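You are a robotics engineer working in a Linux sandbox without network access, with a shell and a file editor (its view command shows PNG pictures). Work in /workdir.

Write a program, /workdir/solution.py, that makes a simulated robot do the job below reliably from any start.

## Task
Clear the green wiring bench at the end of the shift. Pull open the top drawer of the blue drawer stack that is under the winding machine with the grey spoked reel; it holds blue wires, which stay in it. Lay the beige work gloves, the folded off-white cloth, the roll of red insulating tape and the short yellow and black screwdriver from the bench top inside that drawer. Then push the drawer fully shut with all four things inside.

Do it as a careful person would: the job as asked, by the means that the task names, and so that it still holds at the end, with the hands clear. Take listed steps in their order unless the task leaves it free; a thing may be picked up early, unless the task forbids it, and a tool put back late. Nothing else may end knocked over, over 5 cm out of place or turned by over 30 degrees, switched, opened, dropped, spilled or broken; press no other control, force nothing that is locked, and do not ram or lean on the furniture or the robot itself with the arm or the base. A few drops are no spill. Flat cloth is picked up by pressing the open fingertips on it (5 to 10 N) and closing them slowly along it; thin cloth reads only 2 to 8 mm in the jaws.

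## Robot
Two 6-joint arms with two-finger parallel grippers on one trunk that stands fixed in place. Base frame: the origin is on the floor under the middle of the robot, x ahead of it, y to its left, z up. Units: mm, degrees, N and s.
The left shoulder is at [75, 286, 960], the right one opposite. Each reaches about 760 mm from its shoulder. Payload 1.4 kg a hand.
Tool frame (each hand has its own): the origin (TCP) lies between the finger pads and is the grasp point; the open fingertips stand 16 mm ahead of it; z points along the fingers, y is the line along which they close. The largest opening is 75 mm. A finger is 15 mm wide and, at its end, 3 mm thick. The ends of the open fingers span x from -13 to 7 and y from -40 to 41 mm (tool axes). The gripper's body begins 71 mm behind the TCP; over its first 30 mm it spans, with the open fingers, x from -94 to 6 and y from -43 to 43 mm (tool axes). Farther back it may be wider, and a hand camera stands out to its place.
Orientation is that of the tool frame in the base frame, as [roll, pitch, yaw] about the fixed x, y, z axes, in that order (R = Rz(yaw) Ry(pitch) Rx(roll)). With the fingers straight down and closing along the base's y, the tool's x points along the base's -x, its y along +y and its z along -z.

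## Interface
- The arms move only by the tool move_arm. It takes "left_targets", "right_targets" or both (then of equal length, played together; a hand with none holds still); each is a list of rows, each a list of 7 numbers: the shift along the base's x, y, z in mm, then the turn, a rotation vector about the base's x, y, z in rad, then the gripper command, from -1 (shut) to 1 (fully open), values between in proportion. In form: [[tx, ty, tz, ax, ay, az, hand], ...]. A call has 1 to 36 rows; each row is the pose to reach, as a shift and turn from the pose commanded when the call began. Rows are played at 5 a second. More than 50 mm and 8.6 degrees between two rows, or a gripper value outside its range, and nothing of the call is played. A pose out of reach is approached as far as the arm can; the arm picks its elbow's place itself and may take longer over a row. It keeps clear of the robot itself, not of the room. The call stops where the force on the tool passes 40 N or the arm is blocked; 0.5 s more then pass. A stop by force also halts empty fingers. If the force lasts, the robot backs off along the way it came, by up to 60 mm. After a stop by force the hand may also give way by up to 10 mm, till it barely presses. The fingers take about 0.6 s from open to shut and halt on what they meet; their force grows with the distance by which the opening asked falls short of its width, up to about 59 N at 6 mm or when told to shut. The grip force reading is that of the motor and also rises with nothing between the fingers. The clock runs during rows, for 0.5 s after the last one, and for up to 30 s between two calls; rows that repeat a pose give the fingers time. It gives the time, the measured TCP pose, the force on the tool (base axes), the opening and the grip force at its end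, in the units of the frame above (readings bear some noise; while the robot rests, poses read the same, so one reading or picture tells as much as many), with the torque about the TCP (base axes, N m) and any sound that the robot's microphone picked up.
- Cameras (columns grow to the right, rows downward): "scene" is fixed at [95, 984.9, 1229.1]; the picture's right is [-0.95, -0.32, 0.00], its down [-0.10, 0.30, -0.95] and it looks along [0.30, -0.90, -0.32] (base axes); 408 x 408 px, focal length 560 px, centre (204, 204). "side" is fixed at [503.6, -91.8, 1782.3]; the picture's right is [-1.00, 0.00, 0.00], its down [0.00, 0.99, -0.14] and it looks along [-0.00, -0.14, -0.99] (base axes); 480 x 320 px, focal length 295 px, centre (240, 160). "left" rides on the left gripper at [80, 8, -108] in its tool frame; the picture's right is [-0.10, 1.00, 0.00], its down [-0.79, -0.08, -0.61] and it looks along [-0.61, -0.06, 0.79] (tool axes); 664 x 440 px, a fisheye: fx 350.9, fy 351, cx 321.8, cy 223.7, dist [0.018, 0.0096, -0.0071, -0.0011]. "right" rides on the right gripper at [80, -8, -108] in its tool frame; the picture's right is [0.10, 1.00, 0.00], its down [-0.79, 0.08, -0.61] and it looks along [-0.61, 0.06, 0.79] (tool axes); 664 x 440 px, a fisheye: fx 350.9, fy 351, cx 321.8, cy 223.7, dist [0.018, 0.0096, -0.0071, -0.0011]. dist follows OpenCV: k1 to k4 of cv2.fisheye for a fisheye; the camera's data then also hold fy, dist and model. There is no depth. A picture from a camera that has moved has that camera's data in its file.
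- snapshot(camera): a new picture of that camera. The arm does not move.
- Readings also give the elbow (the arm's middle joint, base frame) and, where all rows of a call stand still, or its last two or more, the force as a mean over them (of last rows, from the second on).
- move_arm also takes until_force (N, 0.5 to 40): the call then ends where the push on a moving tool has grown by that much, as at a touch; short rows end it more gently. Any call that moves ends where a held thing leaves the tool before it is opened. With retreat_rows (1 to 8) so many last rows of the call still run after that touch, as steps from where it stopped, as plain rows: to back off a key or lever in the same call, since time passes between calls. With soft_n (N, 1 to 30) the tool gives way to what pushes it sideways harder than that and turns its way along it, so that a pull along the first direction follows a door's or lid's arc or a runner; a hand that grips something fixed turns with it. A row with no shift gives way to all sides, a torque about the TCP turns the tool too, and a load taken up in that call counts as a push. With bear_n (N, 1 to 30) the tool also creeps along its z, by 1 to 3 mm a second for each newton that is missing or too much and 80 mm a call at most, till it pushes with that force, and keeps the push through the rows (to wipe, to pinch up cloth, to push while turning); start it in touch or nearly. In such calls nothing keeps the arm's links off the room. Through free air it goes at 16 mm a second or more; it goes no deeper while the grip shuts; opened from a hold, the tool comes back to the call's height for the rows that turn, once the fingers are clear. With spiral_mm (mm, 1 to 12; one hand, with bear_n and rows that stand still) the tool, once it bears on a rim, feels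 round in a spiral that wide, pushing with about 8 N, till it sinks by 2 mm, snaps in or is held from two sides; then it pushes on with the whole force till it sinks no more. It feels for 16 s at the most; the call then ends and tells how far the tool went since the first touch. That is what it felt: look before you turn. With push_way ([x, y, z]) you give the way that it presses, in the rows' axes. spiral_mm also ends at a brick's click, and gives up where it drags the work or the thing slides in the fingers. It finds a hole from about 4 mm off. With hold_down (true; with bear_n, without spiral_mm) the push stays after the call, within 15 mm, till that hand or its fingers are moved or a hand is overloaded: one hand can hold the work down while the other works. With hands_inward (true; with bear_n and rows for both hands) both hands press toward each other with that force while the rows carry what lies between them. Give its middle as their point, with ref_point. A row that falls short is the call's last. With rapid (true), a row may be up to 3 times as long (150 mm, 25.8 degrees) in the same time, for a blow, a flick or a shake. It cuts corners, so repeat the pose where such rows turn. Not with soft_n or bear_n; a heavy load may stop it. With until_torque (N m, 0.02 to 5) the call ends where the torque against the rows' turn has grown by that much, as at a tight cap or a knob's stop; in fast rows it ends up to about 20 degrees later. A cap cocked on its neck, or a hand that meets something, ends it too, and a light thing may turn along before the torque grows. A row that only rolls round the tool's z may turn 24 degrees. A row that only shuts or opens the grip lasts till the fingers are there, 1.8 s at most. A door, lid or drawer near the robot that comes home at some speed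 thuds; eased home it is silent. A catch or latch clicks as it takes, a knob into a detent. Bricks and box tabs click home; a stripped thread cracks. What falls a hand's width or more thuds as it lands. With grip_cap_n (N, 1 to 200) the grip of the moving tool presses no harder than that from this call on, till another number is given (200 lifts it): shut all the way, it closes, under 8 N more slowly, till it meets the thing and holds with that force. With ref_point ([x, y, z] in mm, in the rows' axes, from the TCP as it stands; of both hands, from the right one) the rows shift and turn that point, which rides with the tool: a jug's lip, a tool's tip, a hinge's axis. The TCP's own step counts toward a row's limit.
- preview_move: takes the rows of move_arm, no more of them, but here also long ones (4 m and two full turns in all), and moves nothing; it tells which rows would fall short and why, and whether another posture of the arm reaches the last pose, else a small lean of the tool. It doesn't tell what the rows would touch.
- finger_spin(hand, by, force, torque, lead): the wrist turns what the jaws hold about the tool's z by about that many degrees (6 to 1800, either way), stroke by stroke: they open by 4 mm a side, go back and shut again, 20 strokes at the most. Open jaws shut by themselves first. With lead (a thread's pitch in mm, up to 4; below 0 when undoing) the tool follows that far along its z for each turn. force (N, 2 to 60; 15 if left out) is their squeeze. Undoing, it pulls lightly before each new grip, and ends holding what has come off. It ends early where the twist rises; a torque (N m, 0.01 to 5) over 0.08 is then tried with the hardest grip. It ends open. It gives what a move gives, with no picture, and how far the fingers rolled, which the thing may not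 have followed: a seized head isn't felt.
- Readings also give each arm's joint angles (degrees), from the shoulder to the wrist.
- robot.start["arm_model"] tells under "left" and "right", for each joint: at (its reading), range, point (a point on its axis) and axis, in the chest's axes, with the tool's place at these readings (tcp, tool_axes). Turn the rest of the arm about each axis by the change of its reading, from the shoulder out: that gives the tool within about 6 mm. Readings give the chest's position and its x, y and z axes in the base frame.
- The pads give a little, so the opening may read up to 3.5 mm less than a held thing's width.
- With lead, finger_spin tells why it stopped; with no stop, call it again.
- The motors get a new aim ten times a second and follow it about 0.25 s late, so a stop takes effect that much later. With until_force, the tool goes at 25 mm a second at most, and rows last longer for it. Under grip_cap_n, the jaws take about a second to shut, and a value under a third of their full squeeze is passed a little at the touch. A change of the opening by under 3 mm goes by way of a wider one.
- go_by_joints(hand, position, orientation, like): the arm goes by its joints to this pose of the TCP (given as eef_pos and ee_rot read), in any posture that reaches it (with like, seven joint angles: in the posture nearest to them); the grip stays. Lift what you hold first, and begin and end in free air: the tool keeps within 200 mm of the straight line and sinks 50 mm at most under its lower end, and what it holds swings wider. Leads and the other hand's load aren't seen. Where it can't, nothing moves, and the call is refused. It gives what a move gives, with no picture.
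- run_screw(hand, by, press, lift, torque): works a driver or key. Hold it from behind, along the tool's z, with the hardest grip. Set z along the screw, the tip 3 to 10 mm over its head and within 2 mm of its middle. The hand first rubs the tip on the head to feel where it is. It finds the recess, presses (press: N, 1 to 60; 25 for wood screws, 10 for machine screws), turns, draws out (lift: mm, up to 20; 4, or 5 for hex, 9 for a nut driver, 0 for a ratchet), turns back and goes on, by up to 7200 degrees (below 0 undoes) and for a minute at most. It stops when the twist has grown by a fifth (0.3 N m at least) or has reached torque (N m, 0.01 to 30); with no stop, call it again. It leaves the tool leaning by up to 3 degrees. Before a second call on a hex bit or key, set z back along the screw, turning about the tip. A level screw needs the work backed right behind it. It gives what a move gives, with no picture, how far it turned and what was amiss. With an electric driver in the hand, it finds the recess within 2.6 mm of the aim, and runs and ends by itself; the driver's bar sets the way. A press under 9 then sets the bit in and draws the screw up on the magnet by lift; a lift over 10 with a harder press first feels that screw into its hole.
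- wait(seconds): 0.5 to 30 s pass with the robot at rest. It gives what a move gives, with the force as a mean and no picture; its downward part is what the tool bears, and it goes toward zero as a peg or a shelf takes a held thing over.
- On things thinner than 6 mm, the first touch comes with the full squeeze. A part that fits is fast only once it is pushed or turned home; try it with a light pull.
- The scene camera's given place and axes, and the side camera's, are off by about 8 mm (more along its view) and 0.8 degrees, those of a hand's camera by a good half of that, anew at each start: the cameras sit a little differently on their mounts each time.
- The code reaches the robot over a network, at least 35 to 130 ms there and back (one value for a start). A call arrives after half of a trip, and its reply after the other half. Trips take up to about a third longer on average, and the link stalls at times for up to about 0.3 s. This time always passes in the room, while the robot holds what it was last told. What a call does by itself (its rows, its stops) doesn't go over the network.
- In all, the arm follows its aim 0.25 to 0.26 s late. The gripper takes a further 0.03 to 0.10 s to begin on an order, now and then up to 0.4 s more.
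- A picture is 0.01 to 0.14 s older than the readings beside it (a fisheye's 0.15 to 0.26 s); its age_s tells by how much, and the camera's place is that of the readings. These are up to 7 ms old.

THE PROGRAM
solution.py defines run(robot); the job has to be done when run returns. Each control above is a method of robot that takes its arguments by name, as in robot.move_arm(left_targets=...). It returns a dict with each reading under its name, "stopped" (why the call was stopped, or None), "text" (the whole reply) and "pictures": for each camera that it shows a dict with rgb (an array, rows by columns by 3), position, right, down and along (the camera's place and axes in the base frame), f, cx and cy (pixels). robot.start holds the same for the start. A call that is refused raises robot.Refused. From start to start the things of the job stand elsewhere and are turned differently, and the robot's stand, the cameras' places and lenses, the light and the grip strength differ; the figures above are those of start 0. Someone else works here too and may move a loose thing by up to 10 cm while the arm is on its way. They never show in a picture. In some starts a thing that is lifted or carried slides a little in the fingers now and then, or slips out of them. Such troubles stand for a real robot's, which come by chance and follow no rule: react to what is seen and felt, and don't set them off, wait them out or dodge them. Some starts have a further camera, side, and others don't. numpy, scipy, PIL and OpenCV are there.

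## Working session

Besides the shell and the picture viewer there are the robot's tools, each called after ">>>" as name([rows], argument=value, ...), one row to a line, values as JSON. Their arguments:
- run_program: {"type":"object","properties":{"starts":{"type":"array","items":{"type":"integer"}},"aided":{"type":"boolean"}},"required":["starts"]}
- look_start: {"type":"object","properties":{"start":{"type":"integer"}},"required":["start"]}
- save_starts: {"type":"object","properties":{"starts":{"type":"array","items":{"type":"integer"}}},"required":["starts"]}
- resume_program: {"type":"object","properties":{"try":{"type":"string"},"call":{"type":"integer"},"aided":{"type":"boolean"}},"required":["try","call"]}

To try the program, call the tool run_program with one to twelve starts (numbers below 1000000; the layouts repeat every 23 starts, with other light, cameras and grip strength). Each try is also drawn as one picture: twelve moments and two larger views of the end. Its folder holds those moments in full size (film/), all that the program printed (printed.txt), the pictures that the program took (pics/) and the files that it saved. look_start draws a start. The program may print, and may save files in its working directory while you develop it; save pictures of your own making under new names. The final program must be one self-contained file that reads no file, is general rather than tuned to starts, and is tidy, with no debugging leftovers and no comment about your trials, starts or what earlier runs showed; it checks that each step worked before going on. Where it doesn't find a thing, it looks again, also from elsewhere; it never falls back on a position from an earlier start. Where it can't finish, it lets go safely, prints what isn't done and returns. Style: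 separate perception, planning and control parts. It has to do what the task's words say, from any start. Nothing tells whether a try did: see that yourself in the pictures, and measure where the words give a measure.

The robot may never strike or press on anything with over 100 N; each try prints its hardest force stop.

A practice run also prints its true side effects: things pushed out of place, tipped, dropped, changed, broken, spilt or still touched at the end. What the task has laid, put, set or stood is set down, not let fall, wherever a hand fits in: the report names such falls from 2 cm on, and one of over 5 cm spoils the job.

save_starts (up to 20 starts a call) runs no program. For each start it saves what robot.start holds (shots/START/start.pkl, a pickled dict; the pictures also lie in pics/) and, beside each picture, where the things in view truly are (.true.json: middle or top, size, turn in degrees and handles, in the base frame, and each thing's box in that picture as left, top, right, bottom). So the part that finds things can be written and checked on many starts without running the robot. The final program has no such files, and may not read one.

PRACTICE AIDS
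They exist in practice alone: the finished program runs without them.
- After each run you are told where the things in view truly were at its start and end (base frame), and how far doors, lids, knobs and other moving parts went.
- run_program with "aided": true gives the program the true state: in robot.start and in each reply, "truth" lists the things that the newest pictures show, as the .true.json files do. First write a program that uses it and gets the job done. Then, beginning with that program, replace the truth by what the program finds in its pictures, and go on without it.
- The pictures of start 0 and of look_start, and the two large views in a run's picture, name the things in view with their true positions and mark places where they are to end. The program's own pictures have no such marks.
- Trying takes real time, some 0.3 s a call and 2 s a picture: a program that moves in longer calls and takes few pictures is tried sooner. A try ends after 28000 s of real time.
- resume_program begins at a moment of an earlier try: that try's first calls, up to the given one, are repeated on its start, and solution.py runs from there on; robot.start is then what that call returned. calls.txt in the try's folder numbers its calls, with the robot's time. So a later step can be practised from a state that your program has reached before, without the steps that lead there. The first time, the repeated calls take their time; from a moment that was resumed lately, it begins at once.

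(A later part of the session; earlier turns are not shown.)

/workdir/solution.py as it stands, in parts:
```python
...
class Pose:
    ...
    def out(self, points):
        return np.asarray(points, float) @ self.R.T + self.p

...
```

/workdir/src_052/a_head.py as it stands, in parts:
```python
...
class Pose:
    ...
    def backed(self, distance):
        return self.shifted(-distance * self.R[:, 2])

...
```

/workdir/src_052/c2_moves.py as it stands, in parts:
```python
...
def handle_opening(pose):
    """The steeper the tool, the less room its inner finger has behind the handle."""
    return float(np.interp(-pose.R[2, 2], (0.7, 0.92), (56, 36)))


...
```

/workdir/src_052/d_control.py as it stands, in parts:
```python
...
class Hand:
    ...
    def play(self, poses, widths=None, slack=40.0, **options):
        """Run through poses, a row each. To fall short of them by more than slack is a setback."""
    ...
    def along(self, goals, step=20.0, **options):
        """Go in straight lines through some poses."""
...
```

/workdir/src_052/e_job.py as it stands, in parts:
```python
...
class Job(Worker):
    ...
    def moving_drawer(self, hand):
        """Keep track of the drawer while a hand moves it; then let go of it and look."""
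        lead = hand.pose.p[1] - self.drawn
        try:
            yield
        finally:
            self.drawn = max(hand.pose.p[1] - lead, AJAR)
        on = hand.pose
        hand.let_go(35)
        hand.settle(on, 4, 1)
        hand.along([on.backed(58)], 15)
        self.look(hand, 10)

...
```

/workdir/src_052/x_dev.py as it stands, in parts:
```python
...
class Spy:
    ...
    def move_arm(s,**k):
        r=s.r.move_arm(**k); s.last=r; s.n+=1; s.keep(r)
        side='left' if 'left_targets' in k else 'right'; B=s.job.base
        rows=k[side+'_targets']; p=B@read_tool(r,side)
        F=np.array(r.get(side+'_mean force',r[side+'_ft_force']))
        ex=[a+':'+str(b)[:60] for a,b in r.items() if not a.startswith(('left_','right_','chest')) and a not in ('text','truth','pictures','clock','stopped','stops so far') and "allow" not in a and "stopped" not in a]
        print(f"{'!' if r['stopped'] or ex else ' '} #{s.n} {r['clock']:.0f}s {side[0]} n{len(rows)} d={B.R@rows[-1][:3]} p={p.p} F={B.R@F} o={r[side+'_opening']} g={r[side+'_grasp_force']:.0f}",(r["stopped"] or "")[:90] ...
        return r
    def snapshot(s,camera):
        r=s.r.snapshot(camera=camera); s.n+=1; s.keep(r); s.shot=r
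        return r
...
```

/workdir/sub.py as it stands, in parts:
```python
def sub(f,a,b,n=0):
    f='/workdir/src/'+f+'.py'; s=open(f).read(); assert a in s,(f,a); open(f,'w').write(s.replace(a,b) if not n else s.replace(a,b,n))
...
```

>>> run_program(starts=[276,277,279,280,281,282,283,284,285,291,294,301])

```text
start 276: the program ran to its end; ended at 378 s after 229 calls; force stops 0; side effects: none; picture: runs/052_start276/film.png
truly, at the start (base frame, mm): blue wire drawer middle [768.0, -145.0, 641.0], slid to 0.0 (shut 0.0, open 400.0); work gloves middle [486.0, -228.0, 813.0], turned 45.0 degrees; wiping cloth middle [530.0, -503.0, 803.0], its own corners [[530.0, -595.0, 801.0], [535.0, -592.0, 803.0], [531.0, -589.0, 804.0], [526.0, -590.0, 806.0]], 27% lying open; insulating tape middle [696.0, -55.0, 809.0], turned 153.0 degrees; stubby screwdriver middle [305.0, -414.0, 816.0], turned 176.0 degrees; terminal crimper power switch middle [316.0, -599.0, 1030.0], turned to 0.0 degrees (shut 0.0, open 90.0); terminal crimper crimp button middle [270.0, -652.0, 1035.0], slid to -0.0 (shut 0.0, open 4.0); terminal crimper ram middle [345.0, -670.0, 925.0], slid to -0.0 (shut 0.0, open 22.0)
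truly, at the end (base frame, mm): blue wire drawer middle [767.0, -145.0, 641.0], slid to 0.6 (shut 0.0, open 400.0); work gloves middle [902.0, -189.0, 632.0], turned 40.0 degrees; wiping cloth middle [808.0, -170.0, 635.0], its own corners [[772.0, -173.0, 606.0], [846.0, -165.0, 615.0], [812.0, -234.0, 644.0], [810.0, -209.0, 606.0]], 25% lying open; insulating tape middle [732.0, -274.0, 614.0], turned 110.0 degrees; stubby screwdriver middle [781.0, -351.0, 621.0], turned -43.0 degrees; terminal crimper crimp button middle [270.0, -652.0, 1035.0], slid to -0.0 (shut 0.0, open 4.0); terminal crimper power switch middle [316.0, -599.0, 1030.0], turned to 0.0 degrees (shut 0.0, open 90.0); terminal crimper ram middle [345.0, -670.0, 925.0], slid to -0.0 (shut 0.0, open 22.0); motor wire middle [-24.0, -752.0, 807.0], turned -135.0 degrees; motor wire middle [-1.0, -773.0, 807.0], turned -132.0 degrees; motor wire middle [19.0, -793.0, 807.0], turned -137.0 degrees; wire tray middle [7.0, -785.0, 807.0], turned -135.0 degrees; motor wire middle [40.0, -817.0, 807.0], turned -138.0 degrees; fume extractor power switch middle [153.0, -946.0, 858.0], turned to 0.0 degrees (shut 0.0, open 90.0)
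truly, parts that move: blue wire drawer slides from 0 (shut) to 400 (open) mm: 0 at the start, 0 to 376.1 on the way, 0.6 at the end; terminal crimper power switch turns from 0 (shut) to 90 (open) degrees: 0 at the start, 0 to 0 on the way, 0 at the end; terminal crimper crimp button slides from 0 (shut) to 4 (open) mm: -0 at the start, -0 to -0 on the way, -0 at the end; terminal crimper ram slides from 0 (shut) to 22 (open) mm: -0 at the start, -0 to -0 on the way, -0 at the end; fume extractor power switch turns from 0 (shut) to 90 (open) degrees: 0 at the start, 0 to 0 on the way, 0 at the end; lead coiler zero button slides from 0 (shut) to 4 (open) mm: -0 at the start, -0 to -0 on the way, -0 at the end; gland drawer slides from 0 (shut) to 400 (open) mm: 0 at the start, 0 to 0 on the way, 0 at the end; bearing heater power switch turns from 0 (shut) to 90 (open) degrees: 0 at the start, 0 to 0 on the way, 0 at the end
The bench is cleared and the drawer is shut.

start 277: the program ran to its end; ended at 378 s after 230 calls; force stops 1, the hardest at 40 N; side effects: none; picture: runs/052_start277/film.png
truly, at the start (base frame, mm): blue wire drawer middle [768.0, -216.0, 641.0], slid to 0.0 (shut 0.0, open 400.0); work gloves middle [486.0, -298.0, 813.0], turned 45.0 degrees; wiping cloth middle [530.0, -573.0, 803.0], its own corners [[530.0, -666.0, 801.0], [535.0, -662.0, 803.0], [531.0, -660.0, 804.0], [526.0, -660.0, 806.0]], 27% lying open; insulating tape middle [750.0, -129.0, 809.0], turned -122.0 degrees; stubby screwdriver middle [366.0, -508.0, 816.0], turned -68.0 degrees; terminal crimper power switch middle [316.0, -670.0, 1030.0], turned to 0.0 degrees (shut 0.0, open 90.0)
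truly, at the end (base frame, mm): blue wire drawer middle [767.0, -216.0, 641.0], slid to 0.6 (shut 0.0, open 400.0); work gloves middle [902.0, -264.0, 632.0], turned 40.0 degrees; wiping cloth middle [850.0, -212.0, 634.0], its own corners [[881.0, -149.0, 606.0], [864.0, -172.0, 606.0], [851.0, -247.0, 606.0], [794.0, -255.0, 607.0]], 20% lying open; insulating tape middle [723.0, -344.0, 614.0], turned -174.0 degrees; stubby screwdriver middle [740.0, -388.0, 621.0], turned 62.0 degrees; terminal crimper power switch middle [316.0, -670.0, 1030.0], turned to 0.0 degrees (shut 0.0, open 90.0); terminal crimper crimp button middle [270.0, -723.0, 1035.0], slid to -0.0 (shut 0.0, open 4.0); terminal crimper ram middle [345.0, -741.0, 925.0], slid to -0.0 (shut 0.0, open 22.0); motor wire middle [-24.0, -823.0, 807.0], turned -135.0 degrees; motor wire middle [-1.0, -844.0, 807.0], turned -132.0 degrees; motor wire middle [19.0, -864.0, 807.0], turned -137.0 degrees; wire tray middle [7.0, -856.0, 807.0], turned -135.0 degrees
truly, parts that move: blue wire drawer slides from 0 (shut) to 400 (open) mm: 0 at the start, 0 to 376.4 on the way, 0.6 at the end; terminal crimper power switch turns from 0 (shut) to 90 (open) degrees: 0 at the start, 0 to 0 on the way, 0 at the end; terminal crimper crimp button slides from 0 (shut) to 4 (open) mm: -0 at the start, -0 to -0 on the way, -0 at the end; terminal crimper ram slides from 0 (shut) to 22 (open) mm: -0 at the start, -0 to -0 on the way, -0 at the end; lead coiler zero button slides from 0 (shut) to 4 (open) mm: -0 at the start, -0 to -0 on the way, -0 at the end; gland drawer slides from 0 (shut) to 400 (open) mm: 0 at the start, 0 to 0 on the way, 0 at the end; solder drawer slides from 0 (shut) to 400 (open) mm: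 0 at the start, 0 to 0 on the way, 0 at the end; lead coiler crank turns from 0 (shut) to 360 (open) degrees: 0 at the start, 0 to 0 on the way, 0 at the end
The bench is cleared and the drawer is shut.

start 279: the program ran to its end; ended at 375 s after 203 calls; force stops 0; side effects: none; picture: runs/052_start279/film.png
truly, at the start (base frame, mm): blue wire drawer middle [661.0, -252.0, 641.0], slid to 0.0 (shut 0.0, open 400.0); work gloves middle [380.0, -334.0, 813.0], turned 45.0 degrees; wiping cloth middle [424.0, -609.0, 803.0], its own corners [[424.0, -702.0, 801.0], [429.0, -698.0, 803.0], [425.0, -695.0, 804.0], [420.0, -696.0, 806.0]], 27% lying open; insulating tape middle [624.0, -151.0, 809.0], turned 13.0 degrees; stubby screwdriver middle [284.0, -525.0, 816.0], turned 2.0 degrees; lead coiler zero button middle [652.0, -313.0, 870.0], slid to -0.0 (shut 0.0, open 4.0)
truly, at the end (base frame, mm): blue wire drawer middle [661.0, -252.0, 641.0], slid to -0.0 (shut 0.0, open 400.0); work gloves middle [756.0, -344.0, 632.0], turned 35.0 degrees; wiping cloth middle [675.0, -283.0, 628.0], its own corners [[630.0, -347.0, 606.0], [641.0, -255.0, 612.0], [720.0, -228.0, 607.0], [679.0, -313.0, 609.0]], 25% lying open; insulating tape middle [816.0, -149.0, 614.0], turned 43.0 degrees; stubby screwdriver middle [591.0, -370.0, 621.0], turned 45.0 degrees; terminal crimper power switch middle [210.0, -705.0, 1030.0], turned to 0.0 degrees (shut 0.0, open 90.0); terminal crimper crimp button middle [164.0, -758.0, 1035.0], slid to -0.0 (shut 0.0, open 4.0); terminal crimper ram middle [239.0, -776.0, 925.0], slid to -0.0 (shut 0.0, open 22.0)
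truly, parts that move: blue wire drawer slides from 0 (shut) to 400 (open) mm: 0 at the start, 0 to 346.6 on the way, -0 at the end; lead coiler zero button slides from 0 (shut) to 4 (open) mm: -0 at the start, -0 to -0 on the way, -0 at the end; terminal crimper ram slides from 0 (shut) to 22 (open) mm: -0 at the start, -0 to -0 on the way, -0 at the end; gland drawer slides from 0 (shut) to 400 (open) mm: 0 at the start, 0 to 0 on the way, 0 at the end; bearing heater power switch turns from 0 (shut) to 90 (open) degrees: 0 at the start, 0 to 0 on the way, 0 at the end; bearing heater start button slides from 0 (shut) to 4 (open) mm: -0 at the start, -0 to -0 on the way, -0 at the end; solder drawer slides from 0 (shut) to 400 (open) mm: 0 at the start, 0 to 0 on the way, 0 at the end; terminal crimper power switch turns from 0 (shut) to 90 (open) degrees: 0 at the start, 0 to 0 on the way, 0 at the end
the screwdriver has moved
The bench is cleared and the drawer is shut.

start 280: the program ran to its end; ended at 363 s after 205 calls; force stops 0; side effects: none; picture: runs/052_start280/film.png
truly, at the start (base frame, mm): blue wire drawer middle [732.0, -181.0, 641.0], slid to 0.0 (shut 0.0, open 400.0); work gloves middle [450.0, -263.0, 813.0], turned 45.0 degrees; wiping cloth middle [495.0, -538.0, 803.0], its own corners [[494.0, -631.0, 801.0], [499.0, -627.0, 803.0], [496.0, -625.0, 804.0], [491.0, -625.0, 806.0]], 27% lying open; insulating tape middle [622.0, -122.0, 809.0], turned -18.0 degrees; stubby screwdriver middle [286.0, -466.0, 816.0], turned 171.0 degrees; lead coiler zero button middle [723.0, -242.0, 870.0], slid to -0.0 (shut 0.0, open 4.0); terminal crimper ram middle [310.0, -706.0, 925.0], slid to -0.0 (shut 0.0,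 open 22.0)
truly, at the end (base frame, mm): blue wire drawer middle [732.0, -181.0, 641.0], slid to -0.0 (shut 0.0, open 400.0); work gloves middle [864.0, -239.0, 633.0], turned 37.0 degrees; wiping cloth middle [809.0, -180.0, 627.0], its own corners [[802.0, -90.0, 612.0], [802.0, -97.0, 606.0], [803.0, -106.0, 606.0], [788.0, -123.0, 606.0]], 22% lying open; insulating tape middle [677.0, -317.0, 614.0], turned -78.0 degrees; stubby screwdriver middle [741.0, -380.0, 621.0], turned -57.0 degrees; terminal crimper power switch middle [281.0, -634.0, 1030.0], turned to 0.0 degrees (shut 0.0, open 90.0); terminal crimper crimp button middle [235.0, -687.0, 1035.0], slid to -0.0 (shut 0.0, open 4.0); terminal crimper ram middle [310.0, -706.0, 925.0], slid to -0.0 (shut 0.0, open 22.0); motor wire middle [-59.0, -788.0, 807.0], turned -135.0 degrees; motor wire middle [-37.0, -808.0, 807.0], turned -132.0 degrees; motor wire middle [-16.0, -828.0, 807.0], turned -137.0 degrees; wire tray middle [-28.0, -820.0, 807.0], turned -135.0 degrees; motor wire middle [5.0, -853.0, 807.0], turned -138.0 degrees
truly, parts that move: blue wire drawer slides from 0 (shut) to 400 (open) mm: 0 at the start, 0 to 374.3 on the way, -0 at the end; lead coiler zero button slides from 0 (shut) to 4 (open) mm: -0 at the start, -0 to -0 on the way, -0 at the end; terminal crimper ram slides from 0 (shut) to 22 (open) mm: -0 at the start, -0 to -0 on the way, -0 at the end; gland drawer slides from 0 (shut) to 400 (open) mm: 0 at the start, 0 to 0 on the way, 0 at the end; solder drawer slides from 0 (shut) to 400 (open) mm: 0 at the start, 0 to 0 on the way, 0 at the end; terminal crimper power switch turns from 0 (shut) to 90 (open) degrees: 0 at the start, 0 to 0 on the way, 0 at the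 end; terminal crimper crimp button slides from 0 (shut) to 4 (open) mm: -0 at the start, -0 to -0 on the way, -0 at the end; lead coiler crank turns from 0 (shut) to 360 (open) degrees: 0 at the start, 0 to 0 on the way, 0 at the end
The bench is cleared and the drawer is shut.

start 281: the program ran to its end; ended at 369 s after 226 calls; force stops 0; side effects: none; picture: runs/052_start281/film.png
truly, at the start (base frame, mm): blue wire drawer middle [732.0, -181.0, 641.0], slid to 0.0 (shut 0.0, open 400.0); work gloves middle [450.0, -263.0, 813.0], turned 45.0 degrees; wiping cloth middle [495.0, -538.0, 803.0], its own corners [[494.0, -631.0, 801.0], [499.0, -627.0, 803.0], [496.0, -625.0, 804.0], [491.0, -625.0, 806.0]], 27% lying open; insulating tape middle [701.0, -139.0, 809.0], turned 28.0 degrees; stubby screwdriver middle [258.0, -449.0, 816.0], turned -147.0 degrees; terminal crimper power switch middle [281.0, -634.0, 1030.0], turned to 0.0 degrees (shut 0.0, open 90.0); lead coiler zero button middle [723.0, -242.0, 870.0], slid to -0.0 (shut 0.0, open 4.0); terminal crimper crimp button middle [235.0, -687.0, 1035.0], slid to -0.0 (shut 0.0, open 4.0)
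truly, at the end (base frame, mm): blue wire drawer middle [732.0, -181.0, 641.0], slid to -0.0 (shut 0.0, open 400.0); work gloves middle [838.0, -201.0, 618.0], turned 37.0 degrees; wiping cloth middle [815.0, -181.0, 637.0], its own corners [[812.0, -86.0, 612.0], [814.0, -94.0, 608.0], [814.0, -117.0, 633.0], [812.0, -121.0, 632.0]], 28% lying open; insulating tape middle [673.0, -312.0, 614.0], turned -33.0 degrees; stubby screwdriver middle [721.0, -362.0, 627.0], turned 135.0 degrees; terminal crimper power switch middle [281.0, -634.0, 1030.0], turned to 0.0 degrees (shut 0.0, open 90.0); terminal crimper crimp button middle [235.0, -687.0, 1035.0], slid to -0.0 (shut 0.0, open 4.0); terminal crimper ram middle [310.0, -706.0, 925.0], slid to -0.0 (shut 0.0, open 22.0); motor wire middle [-59.0, -788.0, 807.0], turned -135.0 degrees; motor wire middle [-37.0, -808.0, 807.0], turned -132.0 degrees; motor wire middle [-16.0, -828.0, 807.0], turned -137.0 degrees; wire tray middle [-28.0, -820.0, 807.0], turned -135.0 degrees; motor wire middle [5.0, -853.0, 807.0], turned -138.0 degrees
truly, parts that move: blue wire drawer slides from 0 (shut) to 400 (open) mm: 0 at the start, 0 to 372.6 on the way, -0 at the end; terminal crimper power switch turns from 0 (shut) to 90 (open) degrees: 0 at the start, 0 to 0 on the way, 0 at the end; lead coiler zero button slides from 0 (shut) to 4 (open) mm: -0 at the start, -0 to -0 on the way, -0 at the end; terminal crimper crimp button slides from 0 (shut) to 4 (open) mm: -0 at the start, -0 to -0 on the way, -0 at the end; gland drawer slides from 0 (shut) to 400 (open) mm: 0 at the start, 0 to 0 on the way, 0 at the end; bearing heater power switch turns from 0 (shut) to 90 (open) degrees: 0 at the start, 0 to 0 on the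 way, 0 at the end; bearing heater start button slides from 0 (shut) to 4 (open) mm: -0 at the start, -0 to -0 on the way, -0 at the end; lead coiler crank turns from 0 (shut) to 360 (open) degrees: 0 at the start, 0 to 0 on the way, 0 at the end
The bench is cleared and the drawer is shut.

start 282: the program ran to its end; ended at 384 s after 220 calls; force stops 0; side effects: none; picture: runs/052_start282/film.png
truly, at the start (base frame, mm): blue wire drawer middle [803.0, -181.0, 641.0], slid to 0.0 (shut 0.0, open 400.0); work gloves middle [521.0, -263.0, 813.0], turned 45.0 degrees; wiping cloth middle [566.0, -538.0, 803.0], its own corners [[565.0, -631.0, 801.0], [570.0, -627.0, 803.0], [567.0, -625.0, 804.0], [562.0, -625.0, 806.0]], 27% lying open; insulating tape middle [790.0, -52.0, 809.0], turned -33.0 degrees; stubby screwdriver middle [343.0, -442.0, 816.0], turned -135.0 degrees; terminal crimper power switch middle [351.0, -634.0, 1030.0], turned to 0.0 degrees (shut 0.0, open 90.0); terminal crimper crimp button middle [305.0, -687.0, 1035.0], slid to -0.0 (shut 0.0, open 4.0)
truly, at the end (base frame, mm): blue wire drawer middle [802.0, -180.0, 641.0], slid to 1.3 (shut 0.0, open 400.0); work gloves middle [937.0, -232.0, 632.0], turned 42.0 degrees; wiping cloth middle [856.0, -208.0, 633.0], its own corners [[845.0, -136.0, 606.0], [873.0, -124.0, 609.0], [869.0, -175.0, 608.0], [825.0, -205.0, 606.0]], 25% lying open; insulating tape middle [749.0, -301.0, 614.0], turned -92.0 degrees; stubby screwdriver middle [801.0, -359.0, 621.0], turned -41.0 degrees; terminal crimper crimp button middle [305.0, -687.0, 1035.0], slid to -0.0 (shut 0.0, open 4.0); terminal crimper power switch middle [351.0, -634.0, 1030.0], turned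 to 0.0 degrees (shut 0.0, open 90.0); terminal crimper ram middle [380.0, -706.0, 925.0], slid to -0.0 (shut 0.0, open 22.0); motor wire middle [12.0, -788.0, 807.0], turned -135.0 degrees; motor wire middle [34.0, -808.0, 807.0], turned -132.0 degrees; wire tray middle [42.0, -820.0, 807.0], turned -135.0 degrees; motor wire middle [75.0, -853.0, 807.0], turned -138.0 degrees
truly, parts that move: blue wire drawer slides from 0 (shut) to 400 (open) mm: 0 at the start, 0 to 376.2 on the way, 1.3 at the end; terminal crimper power switch turns from 0 (shut) to 90 (open) degrees: 0 at the start, 0 to 0 on the way, 0 at the end; terminal crimper crimp button slides from 0 (shut) to 4 (open) mm: -0 at the start, -0 to -0 on the way, -0 at the end; terminal crimper ram slides from 0 (shut) to 22 (open) mm: -0 at the start, -0 to -0 on the way, -0 at the end; lead coiler zero button slides from 0 (shut) to 4 (open) mm: -0 at the start, -0 to -0 on the way, -0 at the end; gland drawer slides from 0 (shut) to 400 (open) mm: 0 at the start, 0 to 0 on the way, 0 at the end; bearing heater power switch turns from 0 (shut) to 90 (open) degrees: 0 at the start, 0 to 0 on the way, 0 at the end; solder drawer slides from 0 (shut) to 400 (open) mm: 0 at the start, 0 to 0 on the way, 0 at the end
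The bench is cleared and the drawer is shut.

start 283: the program ran to its end; ended at 375 s after 222 calls; force stops 0; side effects: none; picture: runs/052_start283/film.png
truly, at the start (base frame, mm): blue wire drawer middle [732.0, -181.0, 641.0], slid to 0.0 (shut 0.0, open 400.0); work gloves middle [450.0, -263.0, 813.0], turned 45.0 degrees; wiping cloth middle [495.0, -538.0, 803.0], its own corners [[494.0, -631.0, 801.0], [499.0, -627.0, 803.0], [496.0, -625.0, 804.0], [491.0, -625.0, 806.0]], 27% lying open; insulating tape middle [655.0, -76.0, 809.0], turned -163.0 degrees; stubby screwdriver middle [224.0, -477.0, 816.0], turned 138.0 degrees; terminal crimper power switch middle [281.0, -634.0, 1030.0], turned to 0.0 degrees (shut 0.0, open 90.0); terminal crimper crimp button middle [235.0, -687.0, 1035.0], slid to -0.0 (shut 0.0, open 4.0); terminal crimper ram middle [310.0, -706.0, 925.0], slid to -0.0 (shut 0.0, open 22.0); lead coiler zero button middle [723.0, -242.0, 870.0], slid to -0.0 (shut 0.0, open 4.0)
truly, at the end (base frame, mm): blue wire drawer middle [732.0, -181.0, 641.0], slid to 0.4 (shut 0.0, open 400.0); work gloves middle [870.0, -223.0, 632.0], turned 40.0 degrees; wiping cloth middle [813.0, -168.0, 630.0], its own corners [[784.0, -80.0, 606.0], [809.0, -85.0, 606.0], [810.0, -103.0, 606.0], [792.0, -114.0, 606.0]], 24% lying open; insulating tape middle [672.0, -315.0, 614.0], turned 130.0 degrees; stubby screwdriver middle [713.0, -395.0, 621.0], turned -91.0 degrees; terminal crimper power switch middle [281.0, -634.0, 1030.0], turned to 0.0 degrees (shut 0.0, open 90.0); terminal crimper crimp button middle [235.0, -687.0, 1035.0], slid to -0.0 (shut 0.0, open 4.0); terminal crimper ram middle [310.0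, -706.0, 925.0], slid to -0.0 (shut 0.0, open 22.0); motor wire middle [-59.0, -788.0, 807.0], turned -135.0 degrees; motor wire middle [-37.0, -808.0, 807.0], turned -132.0 degrees; motor wire middle [-16.0, -828.0, 807.0], turned -137.0 degrees; wire tray middle [-28.0, -820.0, 807.0], turned -135.0 degrees; motor wire middle [5.0, -853.0, 807.0], turned -138.0 degrees
truly, parts that move: blue wire drawer slides from 0 (shut) to 400 (open) mm: 0 at the start, 0 to 374.5 on the way, 0.4 at the end; terminal crimper power switch turns from 0 (shut) to 90 (open) degrees: 0 at the start, 0 to 0 on the way, 0 at the end; terminal crimper crimp button slides from 0 (shut) to 4 (open) mm: -0 at the start, -0 to -0 on the way, -0 at the end; terminal crimper ram slides from 0 (shut) to 22 (open) mm: -0 at the start, -0 to -0 on the way, -0 at the end; lead coiler zero button slides from 0 (shut) to 4 (open) mm: -0 at the start, -0 to -0 on the way, -0 at the end; gland drawer slides from 0 (shut) to 400 (open) mm: 0 at the start, 0 to 0 on the way, 0 at the end; bearing heater power switch turns from 0 (shut) to 90 (open) degrees: 0 at the start, 0 to 0 on the way, 0 at the end; bearing heater start button slides from 0 (shut) to 4 (open) mm: -0 at the start, -0 to -0 on the way, -0 at the end
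The bench is cleared and the drawer is shut.

start 284: the program ran to its end; ended at 380 s after 202 calls; force stops 0; side effects: none; picture: runs/052_start284/film.png
truly, at the start (base frame, mm): blue wire drawer middle [661.0, -322.0, 641.0], slid to 0.0 (shut 0.0, open 400.0); work gloves middle [379.0, -404.0, 813.0], turned 45.0 degrees; wiping cloth middle [424.0, -679.0, 803.0], its own corners [[424.0, -772.0, 801.0], [429.0, -768.0, 803.0], [425.0, -766.0, 804.0], [420.0, -766.0, 806.0]], 27% lying open; insulating tape middle [616.0, -257.0, 809.0], turned -109.0 degrees; stubby screwdriver middle [198.0, -567.0, 816.0], turned 22.0 degrees; lead coiler zero button middle [652.0, -383.0, 870.0], slid to -0.0 (shut 0.0, open 4.0); terminal crimper power switch middle [210.0, -776.0, 1030.0], turned to 0.0 degrees (shut 0.0, open 90.0)
truly, at the end (base frame, mm): blue wire drawer middle [660.0, -321.0, 641.0], slid to 1.6 (shut 0.0, open 400.0); work gloves middle [757.0, -409.0, 632.0], turned 43.0 degrees; wiping cloth middle [711.0, -358.0, 631.0], its own corners [[625.0, -349.0, 606.0], [636.0, -361.0, 606.0], [704.0, -425.0, 606.0], [688.0, -425.0, 607.0]], 19% lying open; insulating tape middle [827.0, -227.0, 614.0], turned -61.0 degrees; stubby screwdriver middle [573.0, -435.0, 622.0], turned 111.0 degrees; terminal crimper power switch middle [210.0, -776.0, 1030.0], turned to 0.0 degrees (shut 0.0, open 90.0); terminal crimper crimp button middle [164.0, -829.0, 1035.0], slid to -0.0 (shut 0.0, open 4.0); terminal crimper ram middle [239.0, -847.0, 925.0], slid to -0.0 (shut 0.0, open 22.0)
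truly, parts that move: blue wire drawer slides from 0 (shut) to 400 (open) mm: 0 at the start, 0 to 346.7 on the way, 1.6 at the end; lead coiler zero button slides from 0 (shut) to 4 (open) mm: -0 at the start, -0 to -0 on the way, -0 at the end; terminal crimper power switch turns from 0 (shut) to 90 (open) degrees: 0 at the start, 0 to 0 on the way, 0 at the end; terminal crimper crimp button slides from 0 (shut) to 4 (open) mm: -0 at the start, -0 to -0 on the way, -0 at the end; gland drawer slides from 0 (shut) to 400 (open) mm: 0 at the start, 0 to 0 on the way, 0 at the end; bearing heater power switch turns from 0 (shut) to 90 (open) degrees: 0 at the start, 0 to 0 on the way, 0 at the end; bearing heater start button slides from 0 (shut) to 4 (open) mm: -0 at the start, -0 to -0 on the way, -0 at the end; solder drawer slides from 0 (shut) to 400 (open) mm: 0 at the start, 0 to 0 on the way, 0 at the end
The bench is cleared and the drawer is shut.

start 285: the program ran to its end; ended at 412 s after 228 calls; force stops 1, the hardest at 40 N; side effects: none; picture: runs/052_start285/film.png
truly, at the start (base frame, mm): blue wire drawer middle [803.0, -181.0, 641.0], slid to 0.0 (shut 0.0, open 400.0); work gloves middle [521.0, -263.0, 813.0], turned 45.0 degrees; wiping cloth middle [566.0, -538.0, 803.0], its own corners [[565.0, -631.0, 801.0], [570.0, -627.0, 803.0], [567.0, -625.0, 804.0], [562.0, -625.0, 806.0]], 27% lying open; insulating tape middle [751.0, -69.0, 809.0], turned 11.0 degrees; stubby screwdriver middle [349.0, -424.0, 816.0], turned -178.0 degrees; terminal crimper power switch middle [351.0, -634.0, 1030.0], turned to 0.0 degrees (shut 0.0, open 90.0)
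truly, at the end (base frame, mm): blue wire drawer middle [803.0, -181.0, 641.0], slid to 0.0 (shut 0.0, open 400.0); work gloves middle [940.0, -232.0, 632.0], turned 60.0 degrees; wiping cloth middle [835.0, -214.0, 627.0], its own corners [[837.0, -150.0, 607.0], [833.0, -161.0, 607.0], [839.0, -169.0, 606.0], [824.0, -185.0, 607.0]], 16% lying open; insulating tape middle [754.0, -304.0, 614.0], turned -47.0 degrees; stubby screwdriver middle [800.0, -366.0, 621.0], turned -37.0 degrees; terminal crimper crimp button middle [305.0, -687.0, 1035.0], slid to -0.0 (shut 0.0, open 4.0); terminal crimper power switch middle [351.0, -634.0, 1030.0], turned to 0.0 degrees (shut 0.0, open 90.0); terminal crimper ram middle [380.0, -706.0, 925.0], slid to -0.0 (shut 0.0, open 22.0); motor wire middle [12.0, -788.0, 807.0], turned -135.0 degrees; motor wire middle [34.0, -808.0, 807.0], turned -132.0 degrees; wire tray middle [42.0, -820.0, 807.0], turned -135.0 degrees; motor wire middle [75.0, -853.0, 807.0], turned -138.0 degrees
truly, parts that move: blue wire drawer slides from 0 (shut) to 400 (open) mm: 0 at the start, 0 to 374 on the way, 0 at the end; terminal crimper power switch turns from 0 (shut) to 90 (open) degrees: 0 at the start, 0 to 0 on the way, 0 at the end; terminal crimper crimp button slides from 0 (shut) to 4 (open) mm: -0 at the start, -0 to -0 on the way, -0 at the end; terminal crimper ram slides from 0 (shut) to 22 (open) mm: -0 at the start, -0 to -0 on the way, -0 at the end; lead coiler zero button slides from 0 (shut) to 4 (open) mm: -0 at the start, -0 to -0 on the way, -0 at the end; gland drawer slides from 0 (shut) to 400 (open) mm: 0 at the start, 0 to 0 on the way, 0 at the end; bearing heater power switch turns from 0 (shut) to 90 (open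) degrees: 0 at the start, 0 to 0 on the way, 0 at the end; solder drawer slides from 0 (shut) to 400 (open) mm: 0 at the start, 0 to 0 on the way, 0 at the end
The bench is cleared and the drawer is shut.

start 291: the program ran to its end; ended at 462 s after 260 calls; force stops 0; side effects: none; picture: runs/052_start291/film.png
truly, at the start (base frame, mm): blue wire drawer middle [745.0, 190.0, 641.0], slid to 0.0 (shut 0.0, open 400.0); work gloves middle [604.0, -67.0, 813.0], turned 90.0 degrees; wiping cloth middle [830.0, -230.0, 803.0], its own corners [[896.0, -296.0, 801.0], [897.0, -290.0, 803.0], [893.0, -290.0, 804.0], [889.0, -294.0, 806.0]], 27% lying open; insulating tape middle [642.0, 267.0, 809.0], turned -34.0 degrees; stubby screwdriver middle [655.0, -292.0, 816.0], turned -128.0 degrees
truly, at the end (base frame, mm): blue wire drawer middle [745.0, 190.0, 641.0], slid to 0.0 (shut 0.0, open 400.0); work gloves middle [872.0, 243.0, 632.0], turned 84.0 degrees; wiping cloth middle [842.0, 196.0, 655.0], its own corners [[902.0, 205.0, 674.0], [906.0, 199.0, 680.0], [910.0, 198.0, 674.0], [913.0, 179.0, 670.0]], 19% lying open; insulating tape middle [814.0, 50.0, 614.0], turned -96.0 degrees; stubby screwdriver middle [844.0, 58.0, 641.0], turned -169.0 degrees
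truly, parts that move: blue wire drawer slides from 0 (shut) to 400 (open) mm: 0 at the start, 0 to 366.5 on the way, 0 at the end; lead coiler zero button slides from 0 (shut) to 4 (open) mm: -0 at the start, -0 to -0 on the way, -0 at the end; gland drawer slides from 0 (shut) to 400 (open) mm: 0 at the start, 0 to 0 on the way, 0 at the end; bearing heater power switch turns from 0 (shut) to 90 (open) degrees: 0 at the start, 0 to 0 on the way, 0 at the end; solder drawer slides from 0 (shut) to 400 (open) mm: 0 at the start, 0 to 0 on the way, 0 at the end; bearing heater start button slides from 0 (shut) to 4 (open) mm: -0 at the start, -0 to -0 on the way, -0 at the end; lead coiler crank turns from 0 (shut) to 360 (open) degrees: 0 at the start, 0 to 0 on the way, 0 at the end; terminal crimper power switch turns from 0 (shut) to 90 (open) degrees: 0 at the start, 0 to 0 on the way, 0 at the end
the cloth is out of reach
The bench is cleared and the drawer is shut.

start 294: the program ran to its end; ended at 518 s after 312 calls; force stops 0; side effects: none; picture: runs/052_start294/film.png
truly, at the start (base frame, mm): blue wire drawer middle [745.0, 190.0, 641.0], slid to 0.0 (shut 0.0, open 400.0); work gloves middle [604.0, -67.0, 813.0], turned 90.0 degrees; wiping cloth middle [830.0, -230.0, 803.0], its own corners [[896.0, -296.0, 801.0], [897.0, -290.0, 803.0], [893.0, -290.0, 804.0], [889.0, -294.0, 806.0]], 27% lying open; insulating tape middle [626.0, 182.0, 809.0], turned -154.0 degrees; stubby screwdriver middle [587.0, -339.0, 816.0], turned 180.0 degrees
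truly, at the end (base frame, mm): blue wire drawer middle [745.0, 190.0, 641.0], slid to 0.0 (shut 0.0, open 400.0); work gloves middle [835.0, 247.0, 618.0], turned 84.0 degrees; wiping cloth middle [824.0, 182.0, 645.0], its own corners [[877.0, 234.0, 638.0], [880.0, 214.0, 635.0], [846.0, 177.0, 632.0], [812.0, 171.0, 632.0]], 19% lying open; insulating tape middle [775.0, 7.0, 614.0], turned 136.0 degrees; stubby screwdriver middle [843.0, 62.0, 621.0], turned 176.0 degrees
truly, parts that move: blue wire drawer slides from 0 (shut) to 400 (open) mm: 0 at the start, 0 to 362.3 on the way, 0 at the end; lead coiler zero button slides from 0 (shut) to 4 (open) mm: -0 at the start, -0 to -0 on the way, -0 at the end; gland drawer slides from 0 (shut) to 400 (open) mm: 0 at the start, 0 to 0 on the way, 0 at the end; bearing heater power switch turns from 0 (shut) to 90 (open) degrees: 0 at the start, 0 to 0 on the way, 0 at the end; solder drawer slides from 0 (shut) to 400 (open) mm: 0 at the start, 0 to 0 on the way, 0 at the end; bearing heater start button slides from 0 (shut) to 4 (open) mm: -0 at the start, -0 to -0 on the way, -0 at the end; lead coiler crank turns from 0 (shut) to 360 (open) degrees: 0 at the start, 0 to 0 on the way, 0 at the end; terminal crimper power switch turns from 0 (shut) to 90 (open) degrees: 0 at the start, 0 to 0 on the way, 0 at the end
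the screwdriver has moved
The bench is cleared and the drawer is shut.

start 301: the program ran to its end; ended at 496 s after 280 calls; force stops 0; side effects: none; picture: runs/052_start301/film.png
truly, at the start (base frame, mm): blue wire drawer middle [746.0, 190.0, 641.0], slid to 0.0 (shut 0.0, open 400.0); work gloves middle [604.0, -67.0, 813.0], turned 90.0 degrees; wiping cloth middle [830.0, -230.0, 803.0], its own corners [[896.0, -296.0, 801.0], [897.0, -290.0, 803.0], [893.0, -291.0, 804.0], [889.0, -295.0, 806.0]], 27% lying open; insulating tape middle [610.0, 212.0, 809.0], turned -60.0 degrees; stubby screwdriver middle [628.0, -319.0, 816.0], turned 124.0 degrees
truly, at the end (base frame, mm): blue wire drawer middle [746.0, 190.0, 641.0], slid to 0.0 (shut 0.0, open 400.0); work gloves middle [863.0, 243.0, 633.0], turned 89.0 degrees; wiping cloth middle [804.0, 193.0, 641.0], its own corners [[835.0, 148.0, 641.0], [772.0, 201.0, 606.0], [846.0, 181.0, 652.0], [838.0, 177.0, 659.0]], 20% lying open; insulating tape middle [784.0, 10.0, 614.0], turned -94.0 degrees; stubby screwdriver middle [825.0, 70.0, 621.0], turned -165.0 degrees
truly, parts that move: blue wire drawer slides from 0 (shut) to 400 (open) mm: 0 at the start, 0 to 362.6 on the way, 0 at the end; lead coiler zero button slides from 0 (shut) to 4 (open) mm: -0 at the start, -0 to -0 on the way, -0 at the end; gland drawer slides from 0 (shut) to 400 (open) mm: 0 at the start, 0 to 0 on the way, 0 at the end; bearing heater power switch turns from 0 (shut) to 90 (open) degrees: 0 at the start, 0 to 0 on the way, 0 at the end; solder drawer slides from 0 (shut) to 400 (open) mm: 0 at the start, 0 to 0 on the way, 0 at the end; bearing heater start button slides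 from 0 (shut) to 4 (open) mm: -0 at the start, -0 to -0 on the way, -0 at the end; lead coiler crank turns from 0 (shut) to 360 (open) degrees: 0 at the start, 0 to 0 on the way, 0 at the end; terminal crimper power switch turns from 0 (shut) to 90 (open) degrees: 0 at the start, 0 to 0 on the way, 0 at the end
the cloth is out of reach
The bench is cleared and the drawer is shut.
```

```bash
cd /workdir; tail -10 runs/052_start284/calls.txt | tr '\n' ';'; echo; tail -10 runs/052_start282/calls.txt | tr '\n' ';'; echo; for f in runs/0[0-4]*/log.txt; do grep "look" $f | tail -1 | awk -v f=$f '{ if ($NF+0 < 10) printf "%s ", $NF}'; done; echo; sed -n '/^class Eyes/,$p' src/b4_eyes.py
```

```text
193 362.9 s move_arm;194 363.9 s move_arm;195 364.9 s move_arm;196 366.0 s move_arm;197 366.9 s move_arm;198 368.7 s move_arm;199 369.5 s move_arm;200 370.9 s move_arm;201 371.1 s snapshot;202 380.2 s move_arm;
211 367.9 s move_arm;212 368.9 s move_arm;213 369.9 s move_arm;214 371.0 s move_arm;215 372.0 s move_arm;216 372.8 s move_arm;217 374.8 s move_arm;218 376.3 s move_arm;219 376.4 s snapshot;220 384.0 s move_arm;
0.0 0.0 0.0 1.6 0.3 0.0 -0.0 -0.0 0.0 -0.0 0.0 1.4 0.3 0.0 1.1 0.3 0.7 0.0 -0.0 0.2 0.0 0.0 0.7 0.0 0.4 0.0 -0.0 0.0 0.1 0.0 0.8 0.2 0.9 0.4 0.0 -0.0 0.7 0.8 0.6 1.0 1.1 1.1 0.8 0.8 0.5 0.0 0.0 0.4 0.0 0.0 0.0 1.0 -0.0 0.9 0.5 0.4 0.5 0.7 0.0 0.0 0.0 0.0 0.0 
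class Eyes:
    """The robot's cameras, and where those of the hands sit on their grippers."""

    def __init__(self, robot):
        self.robot = robot
        start, shots = robot.start, robot.start["pictures"]
        self.cameras = {name: Camera(shot) for name, shot in shots.items()}
        self.mounts = {side: find_mount(self.cameras[side], shots[side], read_tool(start, side),
                                        start[f"{side}_opening"]) for side in SIDES}

    def shoot(self, name):
        return self.robot.snapshot(camera=name)["pictures"][name]

    def fixed_picture(self, name, shot, base):
        given = base @ given_pose(shot)
        return Picture(self.cameras[name], shot["rgb"], given, given.p, FIXED_SPREAD)

    def hand_picture(self, side, shot, tool, opening, spread=HAND_SPREAD):
        """The picture of a hand that is taken to be at the pose tool."""
        picture = Picture(self.cameras[side], shot["rgb"], self.mounts[side], tool.p, spread)
        picture.blank_out(gripper_bodies(opening))
        picture.given = tool @ picture.given
        return picture

    def find_base(self, shots, readings):
        """The robot's base frame in the bench frame, or None if the bench does not show well."""
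        def pictures(base):
            return [self.hand_picture(name, shot, base @ read_tool(readings, name), readings[f"{name}_opening"])
                    if name in SIDES else self.fixed_picture(name, shot, base) for name, shot in shots.items()]

        model = borders_of([(*body[:3], True) for body in bench_bodies(0)])
        base = guess_bench(pictures(level_pose(np.zeros(3), 0))).inverse()
        for freedom in ((25, 25, 0.05), (15, 15, 0.03)):
            move, fits = align(pictures(base), model, bench_solids(0), freedom)
            base = level_pose([*move[:2], 0], move[2]).inverse() @ base
        return base if fits.sum() > 500 else None
```

```bash
cd /workdir && cat > /tmp/exp_head.py <<'E'
import numpy as np
from scipy.spatial.transform import Rotation
np.set_printoptions(precision=1,suppress=True,linewidth=200)
class X:
    def __init__(s,robot):
        s.r=robot; s.last=robot.start
        s.side='left' if robot.start['left_opening']<20 else 'right'
        D=s.drawer(); s.out=np.array(D['axis'])/np.linalg.norm(D['axis']); s.B=np.array([[s.out[1],-s.out[0],0],s.out,[0,0,1]])
        s.w=0; s.p0=s.p; s.show('start')
        s.z=Rotation.from_euler('xyz',s.last[s.side+'_ee_rot'],degrees=True).as_matrix()[:,2]; print('z',100*s.B@s.z,s.side)
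    p=property(lambda s:np.array(s.last[s.side+'_eef_pos']))
    def drawer(s):
        for cam in (s.side,'scene'):
            for t in s.r.snapshot(camera=cam)['truth']:
                if t['name']=='blue wire drawer' and 'now' in t: return t
    def show(s,n):
        print(n,'p',s.B@(s.p-s.p0),'F',s.B@s.last[s.side+'_ft_force'],'o',s.last[s.side+'_opening'],'drawer',s.drawer()['now'],s.last.get('stopped'))
    def go(s,n,d,rows,w=None,w0=None):
        w=s.w if w is None else w; w0=s.w if w0 is None else w0
        s.last=s.r.move_arm(**{s.side+'_targets':[[*(np.array(d,float)*(i+1)/rows),0,0,0,2*(w0+(w-w0)*(i+1)/rows)/75-1] for i in range(rows)]}); s.w=w; s.show(n)
E
cat /tmp/exp_head.py - > solution.py <<'E'
def run(robot):
    x=X(robot)
    x.go('ease',5*x.out,1); on=x.p
    x.go('open',[0,0,0],5,35,11)
    x.go('settle',on-x.p,1)
    for i in range(4): x.go('back',-14.5*x.z,1)
E
```

```text
(no output)
```

>>> resume_program(try="052_start284", call=196, aided=true)

```text
start 284: the program ran to its end; ended at 374 s after 16 calls; force stops 0; side effects: none; picture: runs/053_start284/film.png
truly, at the start (base frame, mm): blue wire drawer middle [661.0, -322.0, 641.0], slid to 0.0 (shut 0.0, open 400.0); work gloves middle [379.0, -404.0, 813.0], turned 45.0 degrees; wiping cloth middle [424.0, -679.0, 803.0], its own corners [[424.0, -772.0, 801.0], [429.0, -768.0, 803.0], [425.0, -766.0, 804.0], [420.0, -766.0, 806.0]], 27% lying open; insulating tape middle [616.0, -257.0, 809.0], turned -109.0 degrees; stubby screwdriver middle [198.0, -567.0, 816.0], turned 22.0 degrees; lead coiler zero button middle [652.0, -383.0, 870.0], slid to -0.0 (shut 0.0, open 4.0); terminal crimper power switch middle [210.0, -776.0, 1030.0], turned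 to 0.0 degrees (shut 0.0, open 90.0)
truly, at the end (base frame, mm): blue wire drawer middle [661.0, -322.0, 641.0], slid to 0.6 (shut 0.0, open 400.0); work gloves middle [757.0, -409.0, 632.0], turned 43.0 degrees; wiping cloth middle [712.0, -359.0, 631.0], its own corners [[626.0, -349.0, 606.0], [637.0, -362.0, 606.0], [705.0, -426.0, 606.0], [689.0, -426.0, 607.0]], 19% lying open; insulating tape middle [828.0, -227.0, 614.0], turned -61.0 degrees; stubby screwdriver middle [574.0, -436.0, 622.0], turned 111.0 degrees; terminal crimper power switch middle [210.0, -776.0, 1030.0], turned to 0.0 degrees (shut 0.0, open 90.0); terminal crimper crimp button middle [164.0, -829.0, 1035.0], slid to -0.0 (shut 0.0, open 4.0); lead coiler zero button middle [652.0, -383.0, 870.0], slid to -0.0 (shut 0.0, open 4.0); gland drawer middle [661.0, -322.0, 478.0], slid to 0.0 (shut 0.0, open 400.0); terminal crimper ram middle [239.0, -847.0, 925.0], slid to -0.0 (shut 0.0, open 22.0); bearing heater power switch middle [871.0, -16.0, 864.0], turned to 0.0 degrees (shut 0.0, open 90.0)
truly, parts that move: blue wire drawer slides from 0 (shut) to 400 (open) mm: 0 at the start, 0 to 346.7 on the way, 0.6 at the end; lead coiler zero button slides from 0 (shut) to 4 (open) mm: -0 at the start, -0 to -0 on the way, -0 at the end; terminal crimper power switch turns from 0 (shut) to 90 (open) degrees: 0 at the start, 0 to 0 on the way, 0 at the end; terminal crimper crimp button slides from 0 (shut) to 4 (open) mm: -0 at the start, -0 to -0 on the way, -0 at the end; gland drawer slides from 0 (shut) to 400 (open) mm: 0 at the start, 0 to 0 on the way, 0 at the end; bearing heater power switch turns from 0 (shut) to 90 (open) degrees: 0 at the start, 0 to 0 on the way, 0 at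 the end; bearing heater start button slides from 0 (shut) to 4 (open) mm: -0 at the start, -0 to -0 on the way, -0 at the end; solder drawer slides from 0 (shut) to 400 (open) mm: 0 at the start, 0 to 0 on the way, 0 at the end
start p [0. 0. 0.] F [ 1.4 21.2 11.5] o 11.3 drawer -0.0 None
z [-27.8 -84.2 -46.2] left
ease p [-0.1 -0.4  0.4] F [-0.1  4.9  4.4] o 11.3 drawer -0.0 None
open p [-1.8 -1.9  2. ] F [0.3 3.  2.1] o 35.1 drawer -0.0 None
settle p [-1.3 -1.9  2. ] F [0.4 1.8 1.9] o 35.1 drawer -0.0 None
back p [ 0.8 13.7 -3.9] F [-0.5 -6.6 -5.4] o 35.3 drawer 0.3 None
back p [ 3.3 26.9  3.1] F [-0.2 -3.6 -1. ] o 35.1 drawer 0.6 None
back p [ 7.8 39.8  8.1] F [-0.6 -5.5 -3.8] o 35.1 drawer 0.6 None
back p [12.7 51.8 16.5] F [-0.7 -6.1 -5.4] o 35.1 drawer 0.6 None
```

```bash
cd /workdir && cat /tmp/exp_head.py - > solution.py <<'E'
def run(robot):
    x=X(robot)
    x.go('ease',5*x.out,1); on=x.p
    x.go('open',[0,0,0],5,35,11)
    x.go('settle',on-x.p,1)
    x.last=robot.move_arm(**{x.side+'_targets':[[*(-d*x.z),0,0,0,2*w/75-1] for d,w in zip((3,8,16,28,42,58),(42,49,56,56,56,56))]}); x.show('back')
E
```

```text
(no output)
```

>>> resume_program(try="052_start284", call=196, aided=true)

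```text
start 284: the program ran to its end; ended at 372 s after 10 calls; force stops 0; side effects: none; picture: runs/054_start284/film.png
truly, at the start (base frame, mm): blue wire drawer middle [661.0, -322.0, 641.0], slid to 0.0 (shut 0.0, open 400.0); work gloves middle [379.0, -404.0, 813.0], turned 45.0 degrees; wiping cloth middle [424.0, -679.0, 803.0], its own corners [[424.0, -772.0, 801.0], [429.0, -768.0, 803.0], [425.0, -766.0, 804.0], [420.0, -766.0, 806.0]], 27% lying open; insulating tape middle [616.0, -257.0, 809.0], turned -109.0 degrees; stubby screwdriver middle [198.0, -567.0, 816.0], turned 22.0 degrees; lead coiler zero button middle [652.0, -383.0, 870.0], slid to -0.0 (shut 0.0, open 4.0); terminal crimper power switch middle [210.0, -776.0, 1030.0], turned to 0.0 degrees (shut 0.0, open 90.0)
truly, at the end (base frame, mm): blue wire drawer middle [661.0, -322.0, 641.0], slid to 0.0 (shut 0.0, open 400.0); terminal crimper power switch middle [210.0, -776.0, 1030.0], turned to 0.0 degrees (shut 0.0, open 90.0); terminal crimper crimp button middle [164.0, -829.0, 1035.0], slid to -0.0 (shut 0.0, open 4.0); lead coiler zero button middle [652.0, -383.0, 870.0], slid to -0.0 (shut 0.0, open 4.0); gland drawer middle [661.0, -322.0, 478.0], slid to 0.0 (shut 0.0, open 400.0); terminal crimper ram middle [239.0, -847.0, 925.0], slid to -0.0 (shut 0.0, open 22.0); bearing heater power switch middle [871.0, -16.0, 864.0], turned to 0.0 degrees (shut 0.0, open 90.0)
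truly, parts that move: blue wire drawer slides from 0 (shut) to 400 (open) mm: 0 at the start, 0 to 0 on the way, 0 at the end; lead coiler zero button slides from 0 (shut) to 4 (open) mm: -0 at the start, -0 to -0 on the way, -0 at the end; terminal crimper power switch turns from 0 (shut) to 90 (open) degrees: 0 at the start, 0 to 0 on the way, 0 at the end; gland drawer slides from 0 (shut) to 400 (open) mm: 0 at the start, 0 to 0 on the way, 0 at the end; terminal crimper crimp button slides from 0 (shut) to 4 (open) mm: -0 at the start, -0 to -0 on the way, -0 at the end; terminal crimper ram slides from 0 (shut) to 22 (open) mm: -0 at the start, -0 to -0 on the way, -0 at the end; bearing heater power switch turns from 0 (shut) to 90 (open) degrees: 0 at the start, 0 to 0 on the way, 0 at the end; solder drawer slides from 0 (shut) to 400 (open) mm: 0 at the start, 0 to 0 on the way, 0 at the end
start p [0. 0. 0.] F [ 1.4 21.2 11.5] o 11.3 drawer -0.0 None
z [-27.8 -84.2 -46.2] left
ease p [-0.1 -0.4  0.4] F [-0.1  5.2  4.6] o 11.3 drawer -0.0 None
open p [-1.1 -2.2  2.6] F [0.6 3.8 2.6] o 35.1 drawer -0.0 None
settle p [-0.9 -2.6  3.9] F [-0.1 -0.6  1.8] o 35.1 drawer -0.0 None
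back p [13.1 52.  14.7] F [ 0.4 -6.6 -6.2] o 56.1 drawer 0.0 None
```

```bash
cd /workdir && python - <<'E'
from sub import *
sub('e_job','''        hand.along([on.backed(58)], 15)
''','''        steps = np.array([3, 8, 16, 28, 42, 58])    # the fingers widen on the way, lest they rub and drag it
        hand.play([on.backed(step) for step in steps], list(np.minimum(38 + 1.3 * steps, handle_opening(on))))
''')
E
sh mk.sh src/x_dev.py
```

```text
(no output)
```

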